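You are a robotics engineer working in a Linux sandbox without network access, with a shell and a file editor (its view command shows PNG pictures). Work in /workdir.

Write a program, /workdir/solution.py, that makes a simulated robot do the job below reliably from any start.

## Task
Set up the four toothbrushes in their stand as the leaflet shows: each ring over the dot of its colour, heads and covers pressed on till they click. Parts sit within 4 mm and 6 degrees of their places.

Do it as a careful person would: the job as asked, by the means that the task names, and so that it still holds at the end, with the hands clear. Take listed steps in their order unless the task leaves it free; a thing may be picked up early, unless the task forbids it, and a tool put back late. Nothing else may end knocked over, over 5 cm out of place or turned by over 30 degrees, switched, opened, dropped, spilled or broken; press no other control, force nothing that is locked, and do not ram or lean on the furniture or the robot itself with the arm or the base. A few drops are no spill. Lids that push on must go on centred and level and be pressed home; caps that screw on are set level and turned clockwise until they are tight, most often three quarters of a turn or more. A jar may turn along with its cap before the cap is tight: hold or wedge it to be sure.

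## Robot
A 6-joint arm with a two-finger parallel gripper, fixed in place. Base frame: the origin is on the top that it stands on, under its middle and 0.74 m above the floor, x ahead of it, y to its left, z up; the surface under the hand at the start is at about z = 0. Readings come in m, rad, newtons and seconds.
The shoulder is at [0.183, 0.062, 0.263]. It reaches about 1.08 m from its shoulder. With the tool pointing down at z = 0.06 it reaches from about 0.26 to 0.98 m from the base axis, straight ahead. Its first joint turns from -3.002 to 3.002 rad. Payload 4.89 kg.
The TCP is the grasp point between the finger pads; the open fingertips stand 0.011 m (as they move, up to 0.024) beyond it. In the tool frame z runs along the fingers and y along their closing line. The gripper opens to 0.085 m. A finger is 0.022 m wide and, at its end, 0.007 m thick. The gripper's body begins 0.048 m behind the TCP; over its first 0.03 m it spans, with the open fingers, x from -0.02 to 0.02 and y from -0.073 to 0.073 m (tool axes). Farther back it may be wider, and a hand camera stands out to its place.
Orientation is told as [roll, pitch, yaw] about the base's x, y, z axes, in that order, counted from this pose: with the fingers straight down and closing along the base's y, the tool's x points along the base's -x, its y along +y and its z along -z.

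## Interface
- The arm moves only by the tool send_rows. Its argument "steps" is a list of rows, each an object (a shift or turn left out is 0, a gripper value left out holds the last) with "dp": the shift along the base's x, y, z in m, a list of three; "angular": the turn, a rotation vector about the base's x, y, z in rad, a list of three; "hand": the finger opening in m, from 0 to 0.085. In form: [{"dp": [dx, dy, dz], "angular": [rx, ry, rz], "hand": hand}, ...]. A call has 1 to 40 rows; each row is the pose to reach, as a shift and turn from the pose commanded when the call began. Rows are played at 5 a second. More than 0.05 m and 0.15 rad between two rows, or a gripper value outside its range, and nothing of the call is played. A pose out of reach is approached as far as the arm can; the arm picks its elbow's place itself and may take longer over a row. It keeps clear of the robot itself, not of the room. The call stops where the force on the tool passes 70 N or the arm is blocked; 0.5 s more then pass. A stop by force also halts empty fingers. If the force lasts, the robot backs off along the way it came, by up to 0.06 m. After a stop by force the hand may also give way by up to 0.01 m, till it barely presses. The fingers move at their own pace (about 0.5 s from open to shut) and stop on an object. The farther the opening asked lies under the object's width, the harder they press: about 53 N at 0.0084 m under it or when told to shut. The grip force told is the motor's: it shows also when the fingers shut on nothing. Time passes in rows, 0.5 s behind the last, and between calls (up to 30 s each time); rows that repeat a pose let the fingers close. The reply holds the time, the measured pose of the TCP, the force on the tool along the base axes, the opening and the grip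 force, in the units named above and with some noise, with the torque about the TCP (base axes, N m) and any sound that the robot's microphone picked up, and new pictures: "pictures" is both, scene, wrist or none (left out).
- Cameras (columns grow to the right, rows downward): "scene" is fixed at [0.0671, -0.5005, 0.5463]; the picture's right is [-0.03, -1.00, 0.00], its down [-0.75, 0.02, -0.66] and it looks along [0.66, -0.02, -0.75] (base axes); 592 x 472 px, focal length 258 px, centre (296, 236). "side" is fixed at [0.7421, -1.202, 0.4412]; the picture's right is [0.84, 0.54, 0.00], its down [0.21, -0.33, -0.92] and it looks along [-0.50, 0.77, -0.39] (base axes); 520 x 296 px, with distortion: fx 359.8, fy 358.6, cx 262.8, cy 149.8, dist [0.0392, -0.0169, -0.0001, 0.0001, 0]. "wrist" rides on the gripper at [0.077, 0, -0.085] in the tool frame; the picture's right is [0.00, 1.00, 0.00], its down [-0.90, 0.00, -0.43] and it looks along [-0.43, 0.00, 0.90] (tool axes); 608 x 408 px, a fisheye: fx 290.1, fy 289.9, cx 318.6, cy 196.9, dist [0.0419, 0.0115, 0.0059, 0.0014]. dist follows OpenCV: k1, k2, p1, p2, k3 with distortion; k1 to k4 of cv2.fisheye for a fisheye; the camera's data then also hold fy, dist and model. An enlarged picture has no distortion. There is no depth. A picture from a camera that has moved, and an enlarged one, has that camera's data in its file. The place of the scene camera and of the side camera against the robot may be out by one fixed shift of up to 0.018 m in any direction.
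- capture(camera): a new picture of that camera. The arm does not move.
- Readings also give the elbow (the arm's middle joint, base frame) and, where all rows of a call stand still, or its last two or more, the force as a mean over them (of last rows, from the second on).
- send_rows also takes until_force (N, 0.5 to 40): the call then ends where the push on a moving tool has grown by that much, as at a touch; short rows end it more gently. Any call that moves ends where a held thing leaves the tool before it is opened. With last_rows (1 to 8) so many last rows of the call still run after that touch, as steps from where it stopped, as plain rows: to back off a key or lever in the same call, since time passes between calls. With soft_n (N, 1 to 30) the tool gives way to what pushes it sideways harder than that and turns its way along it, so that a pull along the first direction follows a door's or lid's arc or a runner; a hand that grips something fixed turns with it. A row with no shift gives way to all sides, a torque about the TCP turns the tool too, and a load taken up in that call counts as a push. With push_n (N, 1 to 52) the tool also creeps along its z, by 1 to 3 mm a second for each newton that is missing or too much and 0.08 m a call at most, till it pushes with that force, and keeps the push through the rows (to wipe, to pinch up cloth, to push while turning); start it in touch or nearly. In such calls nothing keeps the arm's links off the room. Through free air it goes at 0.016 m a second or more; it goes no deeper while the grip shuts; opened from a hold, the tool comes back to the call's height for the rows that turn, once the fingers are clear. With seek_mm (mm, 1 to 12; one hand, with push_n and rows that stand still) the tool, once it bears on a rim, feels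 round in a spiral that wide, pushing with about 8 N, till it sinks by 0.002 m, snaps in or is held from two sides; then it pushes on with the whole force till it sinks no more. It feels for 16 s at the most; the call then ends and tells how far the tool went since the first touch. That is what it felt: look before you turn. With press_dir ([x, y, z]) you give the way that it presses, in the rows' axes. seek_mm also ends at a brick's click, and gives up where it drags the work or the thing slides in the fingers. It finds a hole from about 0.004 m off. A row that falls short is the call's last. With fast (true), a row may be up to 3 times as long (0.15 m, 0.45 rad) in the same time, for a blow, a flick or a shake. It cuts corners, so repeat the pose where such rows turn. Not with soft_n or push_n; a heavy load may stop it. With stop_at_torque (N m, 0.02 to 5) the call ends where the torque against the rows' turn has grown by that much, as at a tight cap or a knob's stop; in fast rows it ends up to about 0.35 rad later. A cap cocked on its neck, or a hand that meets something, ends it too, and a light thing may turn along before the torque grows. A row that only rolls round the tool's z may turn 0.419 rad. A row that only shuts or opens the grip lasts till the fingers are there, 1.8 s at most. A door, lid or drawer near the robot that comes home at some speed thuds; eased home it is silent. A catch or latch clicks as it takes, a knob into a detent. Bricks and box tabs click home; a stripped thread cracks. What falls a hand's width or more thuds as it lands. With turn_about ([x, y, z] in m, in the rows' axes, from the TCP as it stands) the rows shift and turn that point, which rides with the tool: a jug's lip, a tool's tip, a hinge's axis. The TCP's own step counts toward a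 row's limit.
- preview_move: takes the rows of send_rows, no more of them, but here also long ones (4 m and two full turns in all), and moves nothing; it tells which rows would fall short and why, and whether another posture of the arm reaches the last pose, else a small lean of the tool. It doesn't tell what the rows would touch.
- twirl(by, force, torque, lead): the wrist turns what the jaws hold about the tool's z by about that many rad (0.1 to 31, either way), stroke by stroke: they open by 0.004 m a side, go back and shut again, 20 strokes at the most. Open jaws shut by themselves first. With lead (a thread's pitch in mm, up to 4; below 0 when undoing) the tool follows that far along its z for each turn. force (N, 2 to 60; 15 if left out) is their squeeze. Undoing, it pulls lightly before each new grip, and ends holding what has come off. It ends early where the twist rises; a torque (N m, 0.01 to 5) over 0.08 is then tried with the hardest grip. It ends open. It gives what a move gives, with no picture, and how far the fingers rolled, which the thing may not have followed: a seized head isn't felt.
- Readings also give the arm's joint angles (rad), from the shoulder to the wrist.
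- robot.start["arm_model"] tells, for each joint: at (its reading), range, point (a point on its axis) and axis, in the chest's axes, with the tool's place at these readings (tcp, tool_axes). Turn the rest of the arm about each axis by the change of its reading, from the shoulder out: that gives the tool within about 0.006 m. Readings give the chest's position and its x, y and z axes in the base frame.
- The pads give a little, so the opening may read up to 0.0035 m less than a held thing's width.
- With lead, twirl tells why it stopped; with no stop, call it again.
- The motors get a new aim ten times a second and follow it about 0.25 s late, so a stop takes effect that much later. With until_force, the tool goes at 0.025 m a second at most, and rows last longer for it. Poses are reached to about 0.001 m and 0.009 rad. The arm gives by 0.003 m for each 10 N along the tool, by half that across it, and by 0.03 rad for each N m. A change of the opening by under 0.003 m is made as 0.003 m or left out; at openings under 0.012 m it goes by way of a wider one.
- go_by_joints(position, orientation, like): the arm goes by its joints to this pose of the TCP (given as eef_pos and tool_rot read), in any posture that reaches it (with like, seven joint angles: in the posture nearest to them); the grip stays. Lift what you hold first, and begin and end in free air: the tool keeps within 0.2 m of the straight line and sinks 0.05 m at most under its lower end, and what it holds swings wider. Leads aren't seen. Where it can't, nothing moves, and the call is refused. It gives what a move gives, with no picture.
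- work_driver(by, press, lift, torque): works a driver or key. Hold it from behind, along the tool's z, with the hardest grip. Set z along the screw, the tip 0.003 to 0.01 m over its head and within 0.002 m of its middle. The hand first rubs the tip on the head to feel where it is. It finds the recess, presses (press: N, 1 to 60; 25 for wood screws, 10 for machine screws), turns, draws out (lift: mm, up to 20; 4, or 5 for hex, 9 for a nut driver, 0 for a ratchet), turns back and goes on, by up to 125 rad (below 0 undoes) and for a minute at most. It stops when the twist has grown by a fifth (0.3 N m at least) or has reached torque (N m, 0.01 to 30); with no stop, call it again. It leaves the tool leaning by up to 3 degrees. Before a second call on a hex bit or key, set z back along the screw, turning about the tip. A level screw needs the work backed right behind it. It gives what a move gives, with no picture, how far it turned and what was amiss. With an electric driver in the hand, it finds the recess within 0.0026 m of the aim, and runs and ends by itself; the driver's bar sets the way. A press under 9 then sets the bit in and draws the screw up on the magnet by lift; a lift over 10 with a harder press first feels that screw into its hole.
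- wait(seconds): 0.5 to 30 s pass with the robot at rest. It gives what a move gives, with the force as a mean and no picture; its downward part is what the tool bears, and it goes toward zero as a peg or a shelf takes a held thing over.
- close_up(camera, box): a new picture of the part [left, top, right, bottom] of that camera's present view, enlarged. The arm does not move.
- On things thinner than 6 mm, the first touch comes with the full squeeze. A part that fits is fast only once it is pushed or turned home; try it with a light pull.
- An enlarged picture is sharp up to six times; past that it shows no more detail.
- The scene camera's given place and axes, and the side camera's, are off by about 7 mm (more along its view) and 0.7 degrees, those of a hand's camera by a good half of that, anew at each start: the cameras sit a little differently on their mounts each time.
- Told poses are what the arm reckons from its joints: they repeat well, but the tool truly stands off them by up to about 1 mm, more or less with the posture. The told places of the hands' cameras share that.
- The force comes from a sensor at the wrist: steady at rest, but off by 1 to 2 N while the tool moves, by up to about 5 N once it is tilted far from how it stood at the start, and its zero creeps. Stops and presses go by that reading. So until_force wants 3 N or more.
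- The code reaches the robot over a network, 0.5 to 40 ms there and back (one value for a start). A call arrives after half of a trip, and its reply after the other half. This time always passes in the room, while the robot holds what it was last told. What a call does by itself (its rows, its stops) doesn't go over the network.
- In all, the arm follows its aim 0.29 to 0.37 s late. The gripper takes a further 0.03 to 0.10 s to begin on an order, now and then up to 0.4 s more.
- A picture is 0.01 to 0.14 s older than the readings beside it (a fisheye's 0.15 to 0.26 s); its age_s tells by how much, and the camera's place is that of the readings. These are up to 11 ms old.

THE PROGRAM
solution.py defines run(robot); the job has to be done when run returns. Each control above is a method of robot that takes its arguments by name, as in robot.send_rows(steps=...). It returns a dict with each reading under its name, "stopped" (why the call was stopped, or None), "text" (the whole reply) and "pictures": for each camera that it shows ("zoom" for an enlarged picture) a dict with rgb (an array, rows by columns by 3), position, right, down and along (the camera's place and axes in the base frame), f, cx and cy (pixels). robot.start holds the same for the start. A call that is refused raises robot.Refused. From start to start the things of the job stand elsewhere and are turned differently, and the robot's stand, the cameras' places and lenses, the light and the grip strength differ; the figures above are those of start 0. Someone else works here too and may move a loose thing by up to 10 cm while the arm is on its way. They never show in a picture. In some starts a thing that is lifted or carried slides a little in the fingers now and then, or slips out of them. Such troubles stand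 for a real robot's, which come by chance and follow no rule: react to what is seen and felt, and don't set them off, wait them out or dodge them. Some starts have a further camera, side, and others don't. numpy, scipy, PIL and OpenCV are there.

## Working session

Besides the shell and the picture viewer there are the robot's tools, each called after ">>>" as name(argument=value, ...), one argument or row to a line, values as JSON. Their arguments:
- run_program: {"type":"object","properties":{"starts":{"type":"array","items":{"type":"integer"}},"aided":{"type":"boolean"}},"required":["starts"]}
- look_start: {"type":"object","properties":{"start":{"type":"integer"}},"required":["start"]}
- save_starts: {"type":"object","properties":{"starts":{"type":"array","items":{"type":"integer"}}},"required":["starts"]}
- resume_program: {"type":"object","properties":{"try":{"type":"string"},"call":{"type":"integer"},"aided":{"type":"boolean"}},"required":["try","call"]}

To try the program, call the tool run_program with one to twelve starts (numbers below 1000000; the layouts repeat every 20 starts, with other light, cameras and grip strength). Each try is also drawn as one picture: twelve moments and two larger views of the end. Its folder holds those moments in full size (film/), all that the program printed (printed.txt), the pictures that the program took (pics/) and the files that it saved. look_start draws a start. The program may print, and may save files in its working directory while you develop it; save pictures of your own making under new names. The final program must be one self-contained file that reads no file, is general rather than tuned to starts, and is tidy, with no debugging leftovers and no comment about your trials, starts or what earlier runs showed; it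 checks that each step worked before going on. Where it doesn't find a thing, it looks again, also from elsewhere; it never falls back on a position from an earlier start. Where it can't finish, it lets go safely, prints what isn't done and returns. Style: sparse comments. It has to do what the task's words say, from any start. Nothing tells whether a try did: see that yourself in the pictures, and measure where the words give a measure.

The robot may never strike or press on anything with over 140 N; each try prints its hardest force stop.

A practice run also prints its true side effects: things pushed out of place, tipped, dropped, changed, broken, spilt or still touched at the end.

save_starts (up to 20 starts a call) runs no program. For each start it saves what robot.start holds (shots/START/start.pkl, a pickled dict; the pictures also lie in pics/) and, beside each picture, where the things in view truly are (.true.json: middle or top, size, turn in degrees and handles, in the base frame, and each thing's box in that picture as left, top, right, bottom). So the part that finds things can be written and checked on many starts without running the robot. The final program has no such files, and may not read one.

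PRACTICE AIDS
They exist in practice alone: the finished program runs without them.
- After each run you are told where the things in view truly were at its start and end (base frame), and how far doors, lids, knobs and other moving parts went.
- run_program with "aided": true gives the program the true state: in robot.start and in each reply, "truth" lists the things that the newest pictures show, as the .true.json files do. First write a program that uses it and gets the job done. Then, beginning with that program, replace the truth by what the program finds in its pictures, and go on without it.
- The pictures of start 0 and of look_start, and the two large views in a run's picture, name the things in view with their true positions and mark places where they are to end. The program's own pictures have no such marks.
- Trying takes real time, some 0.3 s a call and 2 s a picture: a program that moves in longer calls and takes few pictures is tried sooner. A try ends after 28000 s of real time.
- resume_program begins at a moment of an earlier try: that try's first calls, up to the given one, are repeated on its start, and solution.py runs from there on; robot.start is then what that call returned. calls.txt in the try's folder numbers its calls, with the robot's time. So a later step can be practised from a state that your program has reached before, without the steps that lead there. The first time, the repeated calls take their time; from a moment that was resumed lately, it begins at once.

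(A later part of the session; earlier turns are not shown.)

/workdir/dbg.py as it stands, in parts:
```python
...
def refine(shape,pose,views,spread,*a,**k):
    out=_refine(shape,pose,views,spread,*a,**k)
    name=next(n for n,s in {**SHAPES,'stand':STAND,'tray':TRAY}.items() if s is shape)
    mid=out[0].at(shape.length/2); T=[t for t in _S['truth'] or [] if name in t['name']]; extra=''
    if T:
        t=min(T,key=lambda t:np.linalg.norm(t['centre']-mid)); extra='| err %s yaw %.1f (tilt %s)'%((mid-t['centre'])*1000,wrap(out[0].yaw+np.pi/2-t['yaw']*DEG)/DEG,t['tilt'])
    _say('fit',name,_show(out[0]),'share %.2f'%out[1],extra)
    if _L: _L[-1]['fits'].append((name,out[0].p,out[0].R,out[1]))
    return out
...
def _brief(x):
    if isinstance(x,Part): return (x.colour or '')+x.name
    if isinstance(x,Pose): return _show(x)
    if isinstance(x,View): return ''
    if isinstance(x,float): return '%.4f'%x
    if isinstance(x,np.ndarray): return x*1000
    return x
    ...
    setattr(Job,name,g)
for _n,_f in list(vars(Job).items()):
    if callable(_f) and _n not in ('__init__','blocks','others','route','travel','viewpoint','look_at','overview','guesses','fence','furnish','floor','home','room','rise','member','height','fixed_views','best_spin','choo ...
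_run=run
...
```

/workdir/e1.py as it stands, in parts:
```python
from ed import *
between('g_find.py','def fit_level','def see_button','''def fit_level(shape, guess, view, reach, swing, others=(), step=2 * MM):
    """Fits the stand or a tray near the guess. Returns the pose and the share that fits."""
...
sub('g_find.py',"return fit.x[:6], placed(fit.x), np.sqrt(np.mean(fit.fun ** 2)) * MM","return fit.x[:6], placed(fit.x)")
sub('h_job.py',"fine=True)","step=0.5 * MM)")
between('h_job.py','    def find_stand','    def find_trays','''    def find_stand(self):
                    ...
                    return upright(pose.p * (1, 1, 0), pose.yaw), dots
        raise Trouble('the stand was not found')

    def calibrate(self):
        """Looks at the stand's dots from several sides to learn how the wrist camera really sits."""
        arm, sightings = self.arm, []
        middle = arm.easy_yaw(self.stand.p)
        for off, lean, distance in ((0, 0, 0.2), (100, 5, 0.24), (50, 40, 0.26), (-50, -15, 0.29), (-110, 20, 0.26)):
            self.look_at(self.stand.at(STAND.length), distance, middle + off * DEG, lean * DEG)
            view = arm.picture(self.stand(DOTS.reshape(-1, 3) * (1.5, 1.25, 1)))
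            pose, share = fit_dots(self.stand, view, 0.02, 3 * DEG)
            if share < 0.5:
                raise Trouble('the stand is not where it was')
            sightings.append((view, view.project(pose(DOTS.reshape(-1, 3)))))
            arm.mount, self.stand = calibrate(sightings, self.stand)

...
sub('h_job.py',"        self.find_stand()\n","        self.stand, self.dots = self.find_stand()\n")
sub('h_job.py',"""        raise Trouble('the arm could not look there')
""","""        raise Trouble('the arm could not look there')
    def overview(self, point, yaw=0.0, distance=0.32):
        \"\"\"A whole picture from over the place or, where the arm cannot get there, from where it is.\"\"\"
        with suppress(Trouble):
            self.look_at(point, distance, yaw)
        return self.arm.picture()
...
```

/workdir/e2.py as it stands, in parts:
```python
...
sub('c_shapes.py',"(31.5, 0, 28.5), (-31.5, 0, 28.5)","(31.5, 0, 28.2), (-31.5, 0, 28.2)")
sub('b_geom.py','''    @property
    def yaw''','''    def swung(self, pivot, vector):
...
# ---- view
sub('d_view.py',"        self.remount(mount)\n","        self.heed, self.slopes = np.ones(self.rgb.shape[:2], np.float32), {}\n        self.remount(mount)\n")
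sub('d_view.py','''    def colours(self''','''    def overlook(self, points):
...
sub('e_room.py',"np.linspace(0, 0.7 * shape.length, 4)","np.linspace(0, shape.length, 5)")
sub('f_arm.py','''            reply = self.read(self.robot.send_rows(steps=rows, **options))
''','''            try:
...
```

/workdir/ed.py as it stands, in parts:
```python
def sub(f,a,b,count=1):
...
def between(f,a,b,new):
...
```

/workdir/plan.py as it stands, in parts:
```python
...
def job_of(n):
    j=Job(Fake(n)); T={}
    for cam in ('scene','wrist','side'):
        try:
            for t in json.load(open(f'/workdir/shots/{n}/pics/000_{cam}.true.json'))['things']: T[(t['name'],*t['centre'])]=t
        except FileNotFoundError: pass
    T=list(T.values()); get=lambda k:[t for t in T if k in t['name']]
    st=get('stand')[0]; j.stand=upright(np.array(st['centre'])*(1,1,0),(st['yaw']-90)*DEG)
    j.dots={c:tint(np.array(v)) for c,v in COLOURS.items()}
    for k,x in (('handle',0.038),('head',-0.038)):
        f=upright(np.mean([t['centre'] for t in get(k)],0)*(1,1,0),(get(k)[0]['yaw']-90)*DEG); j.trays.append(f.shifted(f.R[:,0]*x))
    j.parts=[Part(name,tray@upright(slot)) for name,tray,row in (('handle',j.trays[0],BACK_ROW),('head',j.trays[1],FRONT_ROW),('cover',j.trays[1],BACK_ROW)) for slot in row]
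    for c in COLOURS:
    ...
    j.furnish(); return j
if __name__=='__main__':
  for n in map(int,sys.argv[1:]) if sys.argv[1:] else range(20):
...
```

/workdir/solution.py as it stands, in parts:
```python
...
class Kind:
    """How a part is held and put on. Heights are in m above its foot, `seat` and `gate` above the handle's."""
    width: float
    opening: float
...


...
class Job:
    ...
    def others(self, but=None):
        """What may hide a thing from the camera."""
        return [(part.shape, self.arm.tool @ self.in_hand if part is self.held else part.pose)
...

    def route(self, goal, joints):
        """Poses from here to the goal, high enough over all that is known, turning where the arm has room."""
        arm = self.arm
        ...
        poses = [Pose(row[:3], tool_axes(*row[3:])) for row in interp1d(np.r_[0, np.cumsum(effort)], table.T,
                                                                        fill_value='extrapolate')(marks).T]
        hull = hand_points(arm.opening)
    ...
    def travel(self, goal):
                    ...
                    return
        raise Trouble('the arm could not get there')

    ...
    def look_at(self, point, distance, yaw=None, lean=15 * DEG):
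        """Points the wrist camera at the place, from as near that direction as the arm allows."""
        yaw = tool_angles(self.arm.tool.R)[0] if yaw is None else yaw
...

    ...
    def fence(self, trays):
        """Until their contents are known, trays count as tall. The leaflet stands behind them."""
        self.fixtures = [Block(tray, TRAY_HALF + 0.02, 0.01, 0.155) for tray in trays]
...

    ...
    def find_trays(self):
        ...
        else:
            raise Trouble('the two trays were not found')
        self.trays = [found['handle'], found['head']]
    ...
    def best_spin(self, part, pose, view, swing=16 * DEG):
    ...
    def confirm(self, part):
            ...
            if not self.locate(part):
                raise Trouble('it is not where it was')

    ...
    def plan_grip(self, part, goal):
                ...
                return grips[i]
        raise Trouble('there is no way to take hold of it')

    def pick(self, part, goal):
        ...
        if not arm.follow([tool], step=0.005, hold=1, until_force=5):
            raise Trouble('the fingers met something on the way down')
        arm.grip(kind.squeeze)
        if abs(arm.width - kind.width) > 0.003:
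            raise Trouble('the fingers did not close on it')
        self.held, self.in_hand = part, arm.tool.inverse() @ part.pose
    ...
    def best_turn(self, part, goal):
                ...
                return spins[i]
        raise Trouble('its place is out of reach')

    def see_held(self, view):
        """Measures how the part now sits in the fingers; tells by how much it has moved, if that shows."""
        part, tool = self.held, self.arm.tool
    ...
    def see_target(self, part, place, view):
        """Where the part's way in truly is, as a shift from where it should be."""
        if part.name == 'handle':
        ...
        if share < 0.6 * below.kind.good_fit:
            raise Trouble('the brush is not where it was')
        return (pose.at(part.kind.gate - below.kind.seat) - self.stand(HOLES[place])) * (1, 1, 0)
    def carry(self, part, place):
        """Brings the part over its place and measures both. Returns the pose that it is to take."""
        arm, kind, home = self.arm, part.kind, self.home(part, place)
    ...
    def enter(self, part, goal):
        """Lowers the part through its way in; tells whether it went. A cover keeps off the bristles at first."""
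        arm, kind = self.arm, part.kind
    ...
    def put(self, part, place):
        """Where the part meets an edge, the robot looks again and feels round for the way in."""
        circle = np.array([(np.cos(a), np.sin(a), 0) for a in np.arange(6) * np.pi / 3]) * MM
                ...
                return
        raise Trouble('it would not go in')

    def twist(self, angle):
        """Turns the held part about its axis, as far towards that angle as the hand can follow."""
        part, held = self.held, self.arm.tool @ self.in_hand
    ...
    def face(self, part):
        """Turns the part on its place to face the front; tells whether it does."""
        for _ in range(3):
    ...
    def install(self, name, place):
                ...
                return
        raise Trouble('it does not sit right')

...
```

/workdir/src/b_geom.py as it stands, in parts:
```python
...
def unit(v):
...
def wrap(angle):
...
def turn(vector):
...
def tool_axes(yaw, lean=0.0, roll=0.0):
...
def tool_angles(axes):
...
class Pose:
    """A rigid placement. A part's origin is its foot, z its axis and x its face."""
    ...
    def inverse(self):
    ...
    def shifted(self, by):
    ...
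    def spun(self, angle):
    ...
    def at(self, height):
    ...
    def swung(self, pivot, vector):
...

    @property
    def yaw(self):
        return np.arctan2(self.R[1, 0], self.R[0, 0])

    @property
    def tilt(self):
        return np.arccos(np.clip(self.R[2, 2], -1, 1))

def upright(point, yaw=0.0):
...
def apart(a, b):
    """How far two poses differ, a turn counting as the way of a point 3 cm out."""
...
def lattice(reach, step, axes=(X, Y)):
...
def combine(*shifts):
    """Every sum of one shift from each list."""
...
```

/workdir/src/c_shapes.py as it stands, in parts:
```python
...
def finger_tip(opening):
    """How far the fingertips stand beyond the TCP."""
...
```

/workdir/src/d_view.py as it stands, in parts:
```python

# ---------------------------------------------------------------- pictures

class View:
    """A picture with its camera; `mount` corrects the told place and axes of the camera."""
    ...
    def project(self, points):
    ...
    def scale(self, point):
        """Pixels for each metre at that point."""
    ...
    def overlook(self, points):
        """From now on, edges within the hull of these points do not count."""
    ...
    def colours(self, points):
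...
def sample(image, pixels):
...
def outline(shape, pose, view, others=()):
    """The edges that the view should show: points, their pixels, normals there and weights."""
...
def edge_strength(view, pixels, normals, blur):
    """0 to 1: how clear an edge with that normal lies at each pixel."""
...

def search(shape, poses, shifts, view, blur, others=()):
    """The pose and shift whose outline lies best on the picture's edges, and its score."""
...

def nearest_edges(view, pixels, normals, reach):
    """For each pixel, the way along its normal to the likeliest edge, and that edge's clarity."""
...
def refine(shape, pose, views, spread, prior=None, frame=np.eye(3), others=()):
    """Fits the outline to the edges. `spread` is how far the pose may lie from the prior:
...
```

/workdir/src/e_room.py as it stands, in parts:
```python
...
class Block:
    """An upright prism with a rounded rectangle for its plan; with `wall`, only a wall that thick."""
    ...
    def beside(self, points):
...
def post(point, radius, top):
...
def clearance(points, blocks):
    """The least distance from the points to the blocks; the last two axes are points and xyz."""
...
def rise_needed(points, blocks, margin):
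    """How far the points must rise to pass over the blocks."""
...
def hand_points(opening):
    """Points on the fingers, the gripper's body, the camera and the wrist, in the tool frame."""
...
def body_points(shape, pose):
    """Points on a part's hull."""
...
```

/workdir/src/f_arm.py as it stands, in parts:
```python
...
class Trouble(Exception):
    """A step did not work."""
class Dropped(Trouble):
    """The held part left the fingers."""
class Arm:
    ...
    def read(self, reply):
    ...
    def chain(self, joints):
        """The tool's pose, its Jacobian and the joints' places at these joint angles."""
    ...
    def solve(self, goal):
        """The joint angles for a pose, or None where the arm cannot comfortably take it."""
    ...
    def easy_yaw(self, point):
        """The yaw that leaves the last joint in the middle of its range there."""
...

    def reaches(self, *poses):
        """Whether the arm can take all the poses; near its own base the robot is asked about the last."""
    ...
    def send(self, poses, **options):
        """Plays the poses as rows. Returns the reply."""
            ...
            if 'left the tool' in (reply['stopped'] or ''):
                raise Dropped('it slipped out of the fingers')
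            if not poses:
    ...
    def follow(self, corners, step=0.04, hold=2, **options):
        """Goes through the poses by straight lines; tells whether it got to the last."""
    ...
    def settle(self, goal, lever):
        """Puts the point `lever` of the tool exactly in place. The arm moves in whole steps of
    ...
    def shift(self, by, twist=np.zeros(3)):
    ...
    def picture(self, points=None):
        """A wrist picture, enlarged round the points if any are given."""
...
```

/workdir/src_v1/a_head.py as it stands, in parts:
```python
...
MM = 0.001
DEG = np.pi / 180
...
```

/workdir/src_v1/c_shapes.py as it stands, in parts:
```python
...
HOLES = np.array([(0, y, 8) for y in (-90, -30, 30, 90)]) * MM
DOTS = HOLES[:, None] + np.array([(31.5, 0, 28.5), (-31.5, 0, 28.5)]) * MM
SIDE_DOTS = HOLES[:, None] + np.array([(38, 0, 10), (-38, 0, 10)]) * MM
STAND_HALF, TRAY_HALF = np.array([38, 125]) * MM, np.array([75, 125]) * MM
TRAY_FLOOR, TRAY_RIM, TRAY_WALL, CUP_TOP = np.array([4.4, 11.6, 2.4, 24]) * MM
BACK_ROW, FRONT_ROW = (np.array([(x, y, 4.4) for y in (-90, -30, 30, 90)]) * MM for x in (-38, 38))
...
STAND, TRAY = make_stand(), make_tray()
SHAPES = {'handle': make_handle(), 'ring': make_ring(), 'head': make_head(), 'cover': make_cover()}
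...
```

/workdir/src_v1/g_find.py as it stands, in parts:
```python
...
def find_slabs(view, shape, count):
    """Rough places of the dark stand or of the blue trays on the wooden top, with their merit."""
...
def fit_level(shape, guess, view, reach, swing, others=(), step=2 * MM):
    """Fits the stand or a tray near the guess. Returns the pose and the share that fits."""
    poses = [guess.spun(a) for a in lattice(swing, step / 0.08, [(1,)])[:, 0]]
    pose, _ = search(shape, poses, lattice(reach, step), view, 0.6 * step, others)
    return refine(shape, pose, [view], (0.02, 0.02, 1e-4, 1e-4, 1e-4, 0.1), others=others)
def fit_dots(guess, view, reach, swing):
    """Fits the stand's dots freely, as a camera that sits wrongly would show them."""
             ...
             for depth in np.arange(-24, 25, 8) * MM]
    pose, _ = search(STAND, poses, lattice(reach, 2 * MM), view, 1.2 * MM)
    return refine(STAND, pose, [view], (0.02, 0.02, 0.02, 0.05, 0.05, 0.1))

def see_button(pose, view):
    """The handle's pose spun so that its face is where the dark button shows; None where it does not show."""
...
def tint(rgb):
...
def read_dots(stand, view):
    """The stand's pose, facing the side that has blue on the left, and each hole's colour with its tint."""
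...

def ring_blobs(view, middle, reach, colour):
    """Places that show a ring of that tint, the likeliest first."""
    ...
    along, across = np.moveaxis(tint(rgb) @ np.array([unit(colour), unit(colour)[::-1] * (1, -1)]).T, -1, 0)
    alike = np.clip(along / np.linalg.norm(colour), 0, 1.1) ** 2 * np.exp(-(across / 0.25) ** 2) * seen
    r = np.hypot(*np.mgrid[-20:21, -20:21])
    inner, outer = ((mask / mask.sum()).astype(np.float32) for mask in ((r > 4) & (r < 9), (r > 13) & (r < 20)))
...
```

```bash
cd /workdir && cat > src/h_job.py <<'E'


# ---------------------------------------------------------------- what is known of the table

@dataclass(frozen=True)
class Kind:
    """How a part is held and put on. Heights are in m above its foot, `seat` and `gate` above the handle's."""
    width: float
    opening: float
    squeeze: float
    low: float
    high: float
    waist: tuple
    seat: float
    gate: float
    tiers: tuple
    good_fit: float = 0.52
    faced: bool = False
    clicks: bool = False
    bias: float = 0.0


KINDS = {
    'handle': Kind(width=0.0267, opening=0.037, squeeze=0.018, low=0.086, high=0.112, waist=(0.045, 0.07),
                   seat=0.0, gate=0.028, tiers=((0.0136, 0.113), (0.01, 0.128), (0.002, 0.147)), faced=True),
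    'ring': Kind(width=0.0184, opening=0.028, squeeze=0.012, low=0.0012, high=0.009, waist=(0.002, 0.008),
                 seat=0.118, gate=0.127, tiers=((0.0094, 0.009),)),
    'head': Kind(width=0.013, opening=0.024, squeeze=0.0, low=0.008, high=0.023, waist=(0.012, 0.024),
                 seat=0.127, gate=0.147, tiers=((0.009, 0.066),), faced=True, clicks=True),
    'cover': Kind(width=0.0255, opening=0.040, squeeze=0.017, low=0.052, high=0.084, waist=(0.035, 0.075),
                  seat=0.112, gate=0.193, tiers=((0.013, 0.086),), good_fit=0.4, clicks=True, bias=0.0015),
}


class Part:
    """`pose` is where the part was last seen, `place` the hole that it stands in or over."""

    def __init__(self, name, pose, colour=None):
        self.name, self.pose, self.colour = name, pose, colour
        self.kind, self.shape = KINDS[name], SHAPES[name]
        self.place, self.fast, self.lost = None, False, False

    def __str__(self):
        return f'{self.colour} {self.name}' if self.colour else self.name

    @property
    def lying(self):
        return self.pose.tilt > 20 * DEG

    @property
    def middle(self):
        return self.pose.at(self.shape.length / 2)

    def blocks(self):
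        if not self.lying:
            return [post(self.pose.p, radius, self.pose.p[2] + top) for radius, top in self.kind.tiers]
        top = max(self.pose.p[2], self.pose.at(self.shape.length)[2]) + self.shape.radius
        return [Block(upright(self.middle, self.pose.heading), (self.shape.length / 2, self.shape.radius), MM, top)]

    def box(self, pose=None, margin=0.0):
        r, length = self.shape.radius + margin, self.shape.length
        return (pose or self.pose)(list(itertools.product((-r, r), (-r, r), (-margin / 2, length + margin / 2))))


class Table:
    """The things on the table. The robot's hand and what it holds are the Job's business."""

    def __init__(self):
        self.stand, self.dots = None, None
        self.trays, self.fixtures, self.parts = [], [], []
        self.held = None

    def resting(self, but=None):
        return [part for part in self.parts if not part.lost and part is not self.held and part is not but]

    def member(self, name, place):
        return next((part for part in self.parts if part.name == name and part.place == place), None)

    def home(self, part, place):
        return self.stand @ upright(HOLES[place] + Z * part.kind.seat)

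    def floors(self):
        stand = [Block(self.stand, STAND_HALF, 0.01, STAND.length)] if self.stand else []
        return stand + [Block(tray, TRAY_HALF, 0.014, TRAY_FLOOR) for tray in self.trays]

    def floor(self, points):
        return np.max([block.top * (block.beside(points) < 0) for block in self.floors()], 0)

    def blocks(self, but=None):
        found = self.floors() + self.fixtures + [block for part in self.resting(but) for block in part.blocks()]
        found += [Block(tray, TRAY_HALF, 0.014, TRAY_RIM, TRAY_WALL) for tray in self.trays]
        if self.trays:
            found += [post(self.trays[0](slot), 0.017, CUP_TOP) for slot in BACK_ROW]
            found += [post(self.trays[1](slot), 0.003, 0.02) for slot in FRONT_ROW]
        return found

    def fence(self, trays, x):
        """Until their contents are known, trays count as tall. The leaflet stands behind them."""
        back = min([tray.p[0] for tray in trays], default=x) - TRAY_HALF[0] - 0.13
        self.fixtures = [Block(upright((back - 0.3, -0.6, 0)), (0.3, 0.3), 0.01, 0.295)]
        self.fixtures += [Block(tray, TRAY_HALF + 0.02, 0.01, 0.155) for tray in trays]

    def furnish(self, handles, heads):
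        """Notes the two trays, the parts in their slots, and the tub at the end of the row."""
        self.trays = [handles, heads]
        self.fence(self.trays, 0.0)
        outward = np.sign(handles.inverse()(heads.p)[1]) * -Y
        self.fixtures[1:] = [Block(handles @ upright(outward * 0.29 - X * 0.1), (0.16, 0.13), 0.01, 0.1)]
        self.parts = [Part(name, tray @ upright(slot)) for name, tray, row in
                      (('handle', handles, BACK_ROW), ('head', heads, FRONT_ROW), ('cover', heads, BACK_ROW))
                      for slot in row]
        for colour in self.dots:
            self.parts.append(Part('ring', handles @ upright(0.06 * X), colour))
            self.parts[-1].lost = True

    def move(self, poses):
        """The stand and the trays are now at these poses; what stood in them has gone along."""
        for part in self.resting():
            for block, pose in zip(self.floors(), poses):
                if block.beside(part.pose.p) < 0:
                    part.pose = pose @ block.place.inverse() @ part.pose
                    break
        self.stand, *self.trays = poses

    def room(self, tools, part, pose):
        """The clearance of the open hand at each of the tool poses, taken round the standing part at that pose."""
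        near = [block for block in self.blocks(part) if block.top > pose.p[2] + part.kind.low - MM
                and block.beside(pose.p) < 0.2
                and (block.beside(pose.p) > 0 or block.top > pose.at(part.kind.high)[2])]
        hand = hand_points(part.kind.opening)
        return clearance(np.array([tool(hand) for tool in tools]), near)

    def free_spots(self, near):
        """Bare places on the top, along the row of trays, the best first."""
        a, b = (tray.p for tray in self.trays)
        spots = combine(a + (b - a) * np.linspace(-0.1, 1.1, 19)[:, None], np.arange(-0.06, 0.19, 0.03)[:, None] * X)
        room = np.min([block.beside(spots) for block in self.blocks()], 0)
        order = np.argsort(0.05 * np.linalg.norm(spots - near, axis=1) - np.minimum(room, 0.08))
        return spots[order][room[order] > 0.03]


# ---------------------------------------------------------------- moving about and looking

class Scout(Table):
    def __init__(self, robot):
        super().__init__()
        self.robot, self.arm, self.in_hand = robot, Arm(robot), None

    def hull(self):
        hand = hand_points(self.arm.opening)
        return np.vstack([hand, body_points(self.held.shape, self.in_hand)]) if self.held else hand

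    def others(self, but=None):
        """What may hide a thing from the camera."""
        held = [(self.held.shape, self.arm.tool @ self.in_hand)] if self.held else []
        return held + [(part.shape, part.pose) for part in self.resting(but)]

    def route(self, goal, joints):
        """Poses from here to the goal, high enough over all that is known, turning where the arm has room."""
        arm = self.arm
        start, end = tool_angles(arm.tool.R), tool_angles(goal.R)
        swing = joints[0] - joints[5] - arm.joints[0] + arm.joints[5]
        end[0] = start[0] + swing + wrap(end[0] - start[0] - swing)
        sweep = np.abs(end - start).sum()
        hub = (arm.tool.p + goal.p) / 2
        if sweep > 0.4:
            out = (hub - arm.pivots[0]) * (1, 1, 0)
            hub = hub - out + unit(out) * np.clip(np.linalg.norm(out), 0.42, 0.7)
        line = np.vstack([np.linspace(arm.tool.p, hub, 50, endpoint=False), np.linspace(hub, goal.p, 51)])
        radius = np.linalg.norm((line[1:] - arm.pivots[0])[:, :2], axis=1)
        turns = np.clip(np.minimum(radius - 0.36, 0.76 - radius), 1e-3, 0.04)
        turns /= turns.sum()
        effort = np.maximum(np.linalg.norm(np.diff(line, axis=0), axis=1) / 0.04, turns * sweep / 0.135) + 1e-6
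        table = np.c_[line, start + np.r_[0, np.cumsum(turns)][:, None] * (end - start)]
        rows = interp1d(np.r_[0, np.cumsum(effort)], table.T, fill_value='extrapolate')(
            np.linspace(0, effort.sum(), int(effort.sum()) + 2)).T
        poses, hull = [Pose(row[:3], tool_axes(*row[3:])) for row in rows], self.hull()
        rise = rise_needed(np.array([pose(hull) for pose in poses]), self.blocks(), 0.018)
        heights = rows[:, 2] + np.maximum(rise + (0.02 if self.held else 0.011), 0)
        needed = np.pad(np.where(rise > -0.03, heights, 0), 2, 'edge')
        heights = np.maximum(heights, np.lib.stride_tricks.sliding_window_view(needed, 5).max(1))
        heights = np.minimum(np.maximum.accumulate(heights), np.maximum.accumulate(heights[::-1])[::-1])
        poses = [Pose([*pose.p[:2], z], pose.R) for pose, z in zip(poses, heights)]
        return poses[:1] * (2 if heights[0] > arm.tool.p[2] + 0.002 else 0) + poses[1:] + [poses[-1], goal]

    def travel(self, goal):
        joints = self.arm.solve(goal)
        if joints is not None:
            if apart(goal, self.arm.tool) < 0.006 and self.arm.follow([goal], hold=0):
                return
            for _ in range(3):
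                if self.arm.follow(self.route(goal, joints), step=0.045, hold=1):
                    return
        raise Trouble('the arm could not get there')

    def go_up(self):
        """Straight up, over anything that may stand where it is not known to."""
        rise = 0.215 - self.arm.tool(self.hull())[:, 2].min()
        if rise > 0:
            self.arm.follow([self.arm.tool.shifted(Z * rise)], hold=0)

    def look_at(self, point, distance, yaw, lean=15 * DEG):
        """Points the wrist camera at the place, from as near that direction as the arm allows."""
        if not self.held:
            self.arm.opening = 0.085
        choices = itertools.product(np.arange(-6, 6) * np.pi / 6, (0, -0.4, 0.3, -0.7), (0, 0.05, 0.12))
        hull, blocks = self.hull(), self.blocks()
        for off, tip, back in sorted(choices, key=lambda c: abs(c[0]) + 3 * abs(c[1]) + 20 * c[2]):
            axes = tool_axes(yaw + off, lean + tip)
            eye = Pose((0, 0, 0), axes) @ self.arm.eye_in_tool
            goal = Pose(point - (distance + back) * eye.R @ unit(np.array([0, -0.15, 1])) - eye.p, axes)
            if clearance(goal(hull), blocks) > 0.015 and self.arm.reaches(goal):
                return self.travel(goal)
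        raise Trouble('the arm could not look there')

    def overview(self, point, yaw=0.0):
        """A whole picture from over the place or, where the arm cannot get there, from where it is."""
        with suppress(Trouble):
            self.look_at(point, 0.32, yaw)
        return self.arm.picture()

    def fixed_views(self):
        return [View(self.robot.capture(camera=name)['pictures'][name])
                for name in ('scene', 'side') if name in self.robot.start['pictures']]

    def guesses(self, shape):
        """Rough places of the stand or the trays: first from the start's picture, then from new ones."""
        for _, pose in find_slabs(View(self.robot.start['pictures']['scene']), shape, 1 if shape is STAND else 2):
            yield pose
        for views in (lambda: [self.arm.picture()], self.fixed_views):
            found = sorted((slab for view in views() for slab in find_slabs(view, shape, 3)), key=lambda s: -s[0])
            yield from (pose for merit, pose in found if merit > 0.45 and self.arm.within_reach(pose.p))

    def survey(self):
        scene = View(self.robot.start['pictures']['scene'])
        self.fence([pose for _, pose in find_slabs(scene, TRAY, 2)], self.arm.tool.p[0])
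        self.find_stand()
        self.calibrate()
        self.furnish(*self.find_trays())
        self.find_rings()

    def find_stand(self):
        for guess in self.guesses(STAND):
            view = self.overview(guess.at(STAND.length), self.arm.easy_yaw(guess.p))
            fits = [fit_dots(start, view, 0.024, 6 * DEG) for start in [guess] + [s for _, s in find_slabs(view, STAND, 1)]]
            pose, share = max(fits, key=lambda fit: fit[1])
            pose, dots = read_dots(pose, view)
            if share > 0.45 and dots:
                self.stand, self.dots = upright(pose.p * (1, 1, 0), pose.yaw), dots
                return
        raise Trouble('the stand was not found')

    def calibrate(self):
        """Looks at the stand's dots from several sides to learn how the wrist camera really sits."""
        arm, sightings = self.arm, []
        middle = arm.easy_yaw(self.stand.p)
        for off, lean, distance in ((0, 0, 0.2), (100, 5, 0.24), (50, 40, 0.26), (-50, -15, 0.29), (-110, 20, 0.26)):
            self.look_at(self.stand.at(STAND.length), distance, middle + off * DEG, lean * DEG)
            view = arm.picture(self.stand(DOTS.reshape(-1, 3) * (1.5, 1.25, 1)))
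            pose, share = fit_dots(self.stand, view, 0.02, 3 * DEG)
            if share < 0.5:
                raise Trouble('the stand did not stay in place')
            sightings.append((view, view.project(pose(DOTS.reshape(-1, 3)))))
            arm.mount, self.stand = calibrate(sightings, self.stand)

    def fit_slab(self, shape, guess, view):
        """The stand or a tray at or near the guess, or None."""
        starts = [pose.spun(np.pi * (np.cos(pose.yaw - guess.yaw) < 0)).shifted(Z * guess.p[2])
                  for _, pose in find_slabs(view, shape, 2) if np.linalg.norm(pose.p - guess.p) < 0.14]
        pose, share = max((fit_level(shape, start, view, 0.02, 4.5 * DEG) for start in [guess] + starts),
                          key=lambda fit: fit[1])
        return pose if share > 0.25 else None

    def find_trays(self):
        found = {}
        for guess in self.guesses(TRAY):
            if any(np.linalg.norm(guess.p - tray.p) < 0.12 for tray in found.values()):
                continue
            tray = self.fit_slab(TRAY, guess, self.overview(guess.p))
            if not tray:
                continue
            view = self.arm.picture(tray(np.vstack(TRAY.lines)))
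            tray, _ = fit_level(TRAY, tray, view, 0.003, 1.2 * DEG, step=0.5 * MM)
            scores = [(sum(search(SHAPES[name], [side @ upright(slot)], lattice(2 * MM, MM), [view], MM)[1] for slot in row),
                       name, side) for name, row in (('handle', BACK_ROW), ('head', FRONT_ROW))
                      for side in (tray, tray.spun(np.pi))]
            _, name, side = max(scores, key=lambda score: score[0])
            found[name] = side
            if len(found) == 2:
                return found['handle'], found['head']
        raise Trouble('the two trays were not found')

    def review(self):
        """Looks whether the stand or a tray has been moved."""
        poses = []
        for shape, old in zip((STAND, TRAY, TRAY), (self.stand, *self.trays)):
            new = self.fit_slab(shape, old, self.overview(old.at(shape.length)))
            poses.append(new if new and apart(new, old) > 0.004 else old)
        self.move(poses)

    def find_rings(self):
        rings = [part for part in self.parts if part.name == 'ring']
        middle = rings[0].pose.p
        view = self.loose_things(middle)
        for ring in rings:
            for pose in self.candidates(ring, view, middle, lying=False)[:1]:
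                ring.pose, ring.lost = pose, False

    def loose_things(self, middle):
        """An overview in which the fingers and the parts that are accounted for do not count."""
        view = self.overview(middle)
        hand = hand_points(view.opening)
        for side in (1, -1):
            view.overlook(view.tool(hand[(side * hand[:, 1] > 0.03) & (hand[:, 2] > -0.06) & (hand[:, 0] < 0.03)]))
        for part in self.resting():
            view.overlook(body_points(part.shape, part.pose))
        for dot in self.stand(np.vstack([DOTS, SIDE_DOTS]).reshape(-1, 3)):
            view.overlook(dot + lattice(3 * MM, 3 * MM, np.eye(3)))
        return view

    def candidates(self, part, view, middle, lying):
        """Poses in which the picture may show the part, standing or lying, the likeliest first."""
        shape = STEM if part.name == 'head' else part.shape
        if part.name == 'ring':
            spots, reach, step = ring_blobs(view, middle, 0.25, self.dots[part.colour]), 0.008, MM
        else:
            spots, reach, step = middle + lattice(0.15, 0.05), 0.025, (2.5 if lying else 1.25) * MM
        flat = Pose((-shape.length / 2, 0, shape.radius), turn(Y * np.pi / 2))
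        poses = [upright((0, 0, 0), yaw) @ flat for yaw in np.arange(30) * 6 * DEG] if lying else [Pose()]
        found = []
        for spot in np.reshape(spots, (-1, 3)) * (1, 1, 0):
            shifts = lattice(reach, step)
            shifts[:, 2] = self.floor(spot + shifts)
            found.append(search(shape, [pose.shifted(spot) for pose in poses], shifts, [view], 0.6 * step))
        fits = [refine(shape, pose, [view], (0.01, 0.01, 1e-4, 0.003, 0.003, 0.1 if lying else 1e-4))
                for pose, _ in sorted(found, key=lambda fit: -fit[1])[:6]]
        return [pose for pose, share in sorted(fits, key=lambda fit: -fit[1]) if share > 0.2]

    def search_for(self, part, place):
        """Looks for a lost part: on the brush, where it was, and then farther and farther round."""
        last = part.pose
        self.go_up()
        if np.linalg.norm((last.p - self.home(part, place).p)[:2]) < 0.02:
            if self.examine(part, self.home(part, place), place):
                return
        spots = last.p * (1, 1, 0) + lattice(0.4, 0.2)
        for spot in sorted(spots, key=lambda spot: np.linalg.norm(spot - last.p)):
            if not self.arm.within_reach(spot) or self.fixtures[0].beside(spot) < 0:
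                continue
            view = self.loose_things(spot)
            for lying in (False, True):
                if any(self.examine(part, pose) for pose in self.candidates(part, view, spot, lying)[:2]):
                    return
        part.pose, part.place, part.fast = last, None, False
        raise Trouble('it was not found')

    def examine(self, part, pose, place=None):
        """Looks from two sides whether the lost part is at that pose."""
        part.pose, part.place, part.lost = pose, place, False
        with suppress(Trouble):
            if self.locate_lying(part) if part.lying else all(self.locate(part, side) for side in (0.5, -1.2)):
                part.fast = part.fast and place is not None
                return True
        part.lost = True
        self.go_up()
        return False

    def locate(self, part, yaw=None):
        """Looks closely at a standing part, from here or from that side; corrects its pose if it is there."""
        if yaw is not None:
            self.look_at(part.middle, 0.22, yaw, -10 * DEG)
        view = self.arm.picture(part.box(margin=0.008))
        others, start, fits = self.others(part), part.pose, []
        shifts, spread = lattice(8 * MM, 0.7 * MM), [0.01, 0.01, 1e-4, 0.003, 0.003, 0.3 if part.kind.faced else 1e-4]
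        if part.place is not None and part.name != 'handle':
            start = Pose([*self.member('handle', part.place).pose.p[:2], start.p[2]], start.R)
            shifts = combine(lattice(1.4 * MM, 0.7 * MM), lattice(9 * MM, MM, [Z]))
            spread[:3] = 0.0005, 0.0005, 0.01
        for spins in ([0], np.arange(-180, 180, 8) * DEG) if part.name == 'head' else ([0],):
            pose, _ = search(part.shape, [start.spun(a) for a in spins], shifts, [view], 0.5 * MM, others)
            fits.append(refine(part.shape, best_spin(part.shape, pose, [view], 16 * DEG), [view], spread,
                               Pose(start.p, pose.R), others=others))
            if fits[-1][1] > part.kind.good_fit:
                break
        pose, share = max(fits, key=lambda fit: fit[1])
        if share < 0.65 * part.kind.good_fit or part.colour and ring_colour(pose, view, self.dots) != part.colour:
            return False
        pose = part.name == 'handle' and see_button(pose, view) or pose
        part.pose = upright(pose.p, pose.yaw)
        return True

    def locate_lying(self, part):
        views = []
        for side in (1, -1):
            self.look_at(part.middle, 0.24, part.pose.heading + side * 1.0, -10 * DEG)
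            views.append(self.arm.picture(part.box(margin=0.02)))
        pose, share = fit_lying(part.shape, part.pose, views, self.others(part))
        if share < 0.65 * part.kind.good_fit or part.colour and ring_colour(pose, views[0], self.dots) != part.colour:
            return False
        part.pose = pose
        return True

    def confirm(self, part):
        """Makes sure that the part is where it should be, if need be from another side."""
        if part.lying:
            part.lost = not self.locate_lying(part)
        else:
            part.lost = not (self.locate(part) or self.locate(part, tool_angles(self.arm.tool.R)[0] + 1))
        if part.lost:
            raise Trouble('it is not where it was')


# ---------------------------------------------------------------- the job

class Job(Scout):

    # taking a part

    def rise(self, part):
        return max(0.04, part.shape.length - part.kind.low + 0.014)

    def plan_grip(self, part, goal):
        """The best way to hold a standing part, as the tool's pose in the part's frame."""
        kind, tip = part.kind, finger_tip(part.kind.width)
        line = np.linspace(kind.low, kind.high, 12)[:, None] * Z
        grips, costs = [], []
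        for azimuth, lean, offset in itertools.product(np.arange(24) * 15 * DEG, np.radians([0, 12, -12, 22, -22, 32, -32]),
                                                       np.arange(-12, 13, 3) * MM):
            axes = tool_axes(azimuth, lean)
            end = turn(Z * azimuth)[:, 0] * offset + Z * (kind.low + 0.011 * abs(np.sin(lean)))
            grip = Pose(end - axes[:, 2] * tip, axes)
            x, _, z = grip.inverse()(line).T
            touch = (np.abs(x) < 0.0085) & (z < tip + 1e-6) & (z > tip - 0.036)
            on_button = part.name == 'handle' and abs(np.sin(azimuth)) > 0.75
            if touch.mean() > 0.55 and not on_button:
                grips.append(grip)
                costs.append(abs(lean) * 6 + 4 * (1 - touch.mean()) + 250 * abs(x[touch].mean())
                             + (2 if kind.faced else 0.3) * np.cos(azimuth))
        room = self.room([part.pose @ grip for grip in grips], part, part.pose)
        if kind.faced:
            room = np.minimum(room, self.room([goal @ grip for grip in grips], part, goal))
        for i in np.argsort(np.array(costs) + (np.maximum(0.008 - room, 0) / 0.0025) ** 2):
            tool = part.pose @ grips[i]
            there = [goal.shifted(Z * z) @ grips[i] for z in (0, 0.06)] if kind.faced else []
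            if room[i] > 0.5 * MM and self.arm.reaches(*there, tool.shifted(Z * self.rise(part)), tool):
                return grips[i]
        raise Trouble('there is no way to take hold of it')

    def hover(self, part, tool):
        self.arm.opening = part.kind.opening
        self.travel(tool.shifted(Z * self.rise(part)))

    def grasp(self, part, tool):
        arm = self.arm
        self.hover(part, tool)
        if not arm.follow([tool], step=0.005, hold=1, until_force=5):
            raise Trouble('the fingers met something on the way down')
        arm.grip(part.kind.squeeze)
        if abs(arm.width - part.kind.width) > 0.003:
            arm.grip(part.kind.opening)
            raise Trouble('the fingers did not close on it')
        self.held, self.in_hand = part, arm.tool.inverse() @ part.pose
        self.in_hand.p[1] = 0

    def pick(self, part, goal):
        for _ in range(3):
            grip, before = self.plan_grip(part, goal), part.pose
            self.hover(part, part.pose @ grip)
            self.confirm(part)
            if apart(part.pose, before) < 0.003:
                break
        self.grasp(part, part.pose @ grip)

    def see_held(self, view):
        """Measures how the part now sits in the fingers; tells by how much it has moved, if that shows."""
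        part, tool = self.held, self.arm.tool
        before = tool @ self.in_hand
        frame = np.array([np.cross(tool.R[:, 1], before.R[:, 2]), tool.R[:, 1], before.R[:, 2]]).T
        spread = (0.002, 0.001, 0.002, 0.01, 0.02, 0.2 if part.kind.faced else 1e-4)
        across = lattice(1.5 * MM, 0.5 * MM, frame.T[1:2])
        fits = []
        for tilt, reach, slide in ((0, 2, 0), (0, 4, 14), *((tilt, 3, 8) for tilt in (3, -3, 7, -7, 12, -12))):
            shifts = combine(across, lattice(reach * MM, 0.6 * MM, frame.T[:1]), lattice(slide * MM, 2 * MM, frame.T[2:]))
            pose, _ = search(part.shape, [before.swung(tool.at(0.012), tool.R[:, 1] * tilt * DEG)], shifts, [view], 0.5 * MM)
            fits.append(refine(part.shape, best_spin(part.shape, pose, [view], 48 * DEG), [view], spread, frame=frame))
            if fits[-1][1] > part.kind.good_fit:
                break
        pose, share = max(fits, key=lambda fit: fit[1])
        if share < 0.65 * part.kind.good_fit:
            return None
        pose = part.name == 'handle' and see_button(pose, view) or pose
        self.in_hand = tool.inverse() @ pose
        return apart(pose, before)

    def release(self):
        arm, part, held = self.arm, self.held, self.arm.tool @ self.in_hand
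        part.pose, self.held = upright(held.p, held.yaw), None
        if part.place is None:
            part.pose.p[2] = self.floor(held.p)
        elif part.fast or not part.kind.clicks:
            part.pose.p[2] = self.home(part, part.place).p[2]
        arm.grip(part.kind.opening)
        arm.follow([arm.tool.shifted(Z * self.rise(part))], step=0.02, hold=1)

    # standing up what has fallen

    def links_clear(self, tool):
        """Whether the arm can lean the tool like that with its wrist clear of everything."""
        joints = self.arm.solve(tool)
        if joints is None or not self.arm.reaches(tool.shifted(0.2 * Z), tool):
            return False
        pivots = self.arm.chain(joints)[2]
        links = np.vstack([np.linspace(pivots[2], pivots[3], 5), pivots[4:]])
        return links[:, 2].min() > 0.085 and clearance(links, self.blocks()) > 0.08

    def plan_rescue(self, part):
        """A leaning grip on a lying part that leaves the hand over the top once the part is upright."""
        kind, pose, hand = part.kind, part.pose, hand_points(part.kind.opening)
        closed, blocks, choices = hand_points(kind.width), self.blocks(), []
        for lean, side, height in itertools.product(np.radians([20, 28, 34, 40, 50, 56, 62]), (1, -1), np.linspace(*kind.waist, 6)):
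            axes = tool_axes(pose.heading + np.pi * (side < 0), side * lean)
            corner = pose.at(height) - Z * (min(part.shape.radius, 0.012) - 1.5 * MM)
            tool = Pose(corner - axes @ (-side * 0.011, 0, finger_tip(kind.width)), axes)
            room = clearance(tool(hand), [block for block in blocks if block.top > corner[2] - MM])
            drop = max(0.0, 2 * MM - pose.inverse()(tool(closed))[:, 2].min())
            if room > 0.5 * MM and drop < 0.016 and tool(hand[hand[:, 2] < -0.04])[:, 2].min() > corner[2] + 0.01:
                choices.append(((max(0.005 - room, 0) / 0.0015) ** 2 + drop / MM + abs(lean - 40 * DEG), tool))
        for _, tool in sorted(choices, key=lambda choice: choice[0]):
            if self.links_clear(tool):
                return tool
        raise Trouble('there is no way to take hold of it')

    def stand_up(self, part):
        tool = self.plan_rescue(part)
        self.go_up()
        self.travel(tool.shifted(0.2 * Z))
        self.grasp(part, tool)
        self.park()

    def parking(self, spot, yaw):
        tool = upright(spot, yaw) @ self.in_hand.inverse()
        return tool.shifted(Z * max(0.0, MM - tool(hand_points(self.held.kind.width))[:, 2].min()))

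    def park(self):
        """Stands the held part on a bare spot and lets go of it."""
        arm, part = self.arm, self.held
        self.go_up()
        hand, blocks = hand_points(part.kind.opening), self.blocks()
        yaws = sorted(np.arange(12) * np.pi / 6, key=lambda yaw: apart(self.parking(X, yaw), Pose(X, arm.tool.R)))
        for spot, yaw in itertools.product(self.free_spots(arm.tool.p), yaws):
            tool = self.parking(spot, yaw)
            if clearance(tool(hand), blocks) > 0.012 and self.links_clear(tool):
                break
        else:
            raise Trouble('there is no room to put it down')
        self.travel(tool.shifted(0.2 * Z))
        arm.follow([tool.shifted(0.03 * Z)])
        self.see_held(arm.picture(part.box(arm.tool @ self.in_hand)))
        tool = self.parking(spot, yaw)
        arm.follow([tool.shifted(0.012 * Z)])
        arm.follow([tool.shifted(-0.004 * Z)], step=0.002, until_force=3)
        part.place = None
        self.release()
        self.go_up()

    # putting a part on

    def best_turn(self, part, goal):
        """How far the goal must turn for the hand's sake; a round part goes on with the camera in front."""
        spins = np.arange(-18, 18) * 10 * DEG
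        tools = [goal.spun(a) @ self.in_hand.inverse() for a in spins]
        room = self.room(tools, part, goal)
        if part.kind.faced:
            costs = np.abs(spins) + 10 * (room < 2 * MM)
        else:
            facing = np.cos([tool_angles(tool.R)[0] - self.stand.yaw for tool in tools])
            costs = (np.maximum(0.012 - room, 0) / 0.003) ** 2 + facing
        for i in np.argsort(costs):
            if self.arm.reaches(tools[i].shifted(Z * (part.kind.gate - part.kind.seat + 0.03)), tools[i]):
                return spins[i]
        raise Trouble('its place is out of reach')

    def see_target(self, part, place, view):
        """Where the part's way in truly is, as a shift from where it should be."""
        if part.name == 'handle':
            pose, share = fit_level(STAND, self.stand, view, 0.006, 1.5 * DEG, self.others())
            if share < 0.4:
                raise Trouble('the stand is not where it was')
            return (pose(HOLES[place]) - self.stand(HOLES[place])) * (1, 1, 0)
        below = self.member('head' if part.name == 'cover' else 'handle', place)
        others, start = self.others(below), self.home(below, place)
        start = upright([*below.pose.p[:2], start.p[2]], below.pose.yaw)
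        pose, _ = search(below.shape, [start], lattice(4 * MM, 0.5 * MM), [view], 0.4 * MM, others)
        pose, share = refine(below.shape, pose, [view], (0.002, 0.002, 1e-4, 0.003, 0.003, 0.05), others=others)
        if share < 0.6 * below.kind.good_fit:
            raise Trouble('the brush is not where it was')
        return (pose.at(part.kind.gate - below.kind.seat) - self.stand(HOLES[place])) * (1, 1, 0)

    def carry(self, part, place):
        """Brings the part over its place and measures both. Returns the pose that it is to take."""
        arm, kind, home = self.arm, part.kind, self.home(part, place)
        goal = home.spun(self.best_turn(part, home))
        for higher in (0, 0.006, 0.012, 0.003):
            self.travel(goal.shifted(Z * (kind.gate - kind.seat + 0.028 + higher)) @ self.in_hand.inverse())
            if arm.width < kind.width - 0.004:
                raise Dropped('it slipped out of the fingers')
            below = self.stand(DOTS[place]) if part.name == 'handle' else part.box(goal.shifted(-0.015 * Z))
            view = arm.picture(np.vstack([part.box(arm.tool @ self.in_hand), below]))
            moved = self.see_held(view)
            off = self.see_target(part, place, view)
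            if moved is not None and moved < 0.003:
                break
            if kind.faced:
                goal = home.spun(self.best_turn(part, home))
        return goal.shifted(off)

    def height(self, goal):
        return (self.arm.tool @ self.in_hand).p[2] - goal.p[2]

    def enter(self, part, goal):
        """Lowers the part through its way in; tells whether it went. A cover keeps off the bristles at first."""
        arm, kind = self.arm, part.kind
        bias = self.stand.R[:, 0] * kind.bias
        above = goal.shifted(bias + Z * (kind.gate - kind.seat + 2 * MM)) @ self.in_hand.inverse()
        arm.follow([above], step=0.02, hold=1)
        arm.settle(above, self.in_hand.p)
        free = arm.force[2]
        arm.shift(-6 * MM * Z)
        if arm.force[2] - free < 3:
            last = 0.009 if kind.clicks else -0.004
            arm.follow([arm.tool.shifted(Z * (last - self.height(goal)) - bias)], step=0.003, hold=1, until_force=5)
            if self.height(goal) < max(last, -0.002) + 0.0045:
                return True
        arm.follow([above], step=0.02, hold=0)
        return False

    def put(self, part, place):
        """Where the part meets an edge, the robot looks again and feels round for the way in."""
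        circle = np.array([(np.cos(a), np.sin(a), 0) for a in np.arange(6) * np.pi / 3]) * MM
        part.place = None
        for offsets in ([0], [0, *circle], [0, *2 * circle]):
            goal = self.carry(part, place)
            if any(self.enter(part, goal.shifted(off)) for off in offsets):
                part.place = place
                return
        raise Trouble('it would not go in')

    def twist(self, angle):
        """Turns the held part about its axis, as far towards that angle as the hand can follow."""
        part, held = self.held, self.arm.tool @ self.in_hand
        tools = [held.spun(a) @ self.in_hand.inverse() for a in np.linspace(0, angle, int(abs(angle) / 0.1) + 2)[1:]]
        free = [room > MM and self.arm.solve(tool) is not None for tool, room in zip(tools, self.room(tools, part, held))]
        tools = tools[:(free + [False]).index(False)]
        if tools:
            self.arm.follow(tools, hold=1)

    def face(self, part):
        """Turns the part on its place to face the front; tells whether it does."""
        for _ in range(3):
            self.see_held(self.arm.picture(part.box(self.arm.tool @ self.in_hand)))
            angle = wrap(self.stand.yaw - (self.arm.tool @ self.in_hand).yaw)
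            if abs(angle) > DEG:
                self.twist(angle)
            if abs(angle) < 3 * DEG:
                return True
        return False

    def press(self, part):
        arm, home = self.arm, self.home(part, part.place)
        free, clicks = arm.force[2], arm.clicks
        while arm.force[2] - free < (10 if arm.clicks > clicks else 52) and self.height(home) > -0.007:
            arm.shift(-4 * MM * Z)
        part.fast = arm.clicks > clicks
        arm.send([Pose([*arm.aim.p[:2], arm.tool.p[2]], arm.aim.R)] * 2)

    # checking

    def misturns(self, place):
        """How far the handle, and the head once it is fast, face away from the front."""
        parts = [self.member(name, place) for name in ('handle', 'head')]
        return [wrap(part.pose.yaw - self.stand.yaw) for part in parts if part and part.fast == part.kind.clicks]

    def check_handle(self, place):
        """Measures the handle anew; a head that is fast has turned with it."""
        handle, head = self.member('handle', place), self.member('head', place)
        before = handle.pose.yaw
        if self.locate(handle) and head and head.fast:
            head.pose = head.pose.spun(handle.pose.yaw - before)

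    def sits_right(self, part):
        if part.lost or part.place is None or part is self.held or part.fast != part.kind.clicks:
            return False
        straight = part.name == 'ring' or abs(np.mean(self.misturns(part.place))) < 3 * DEG
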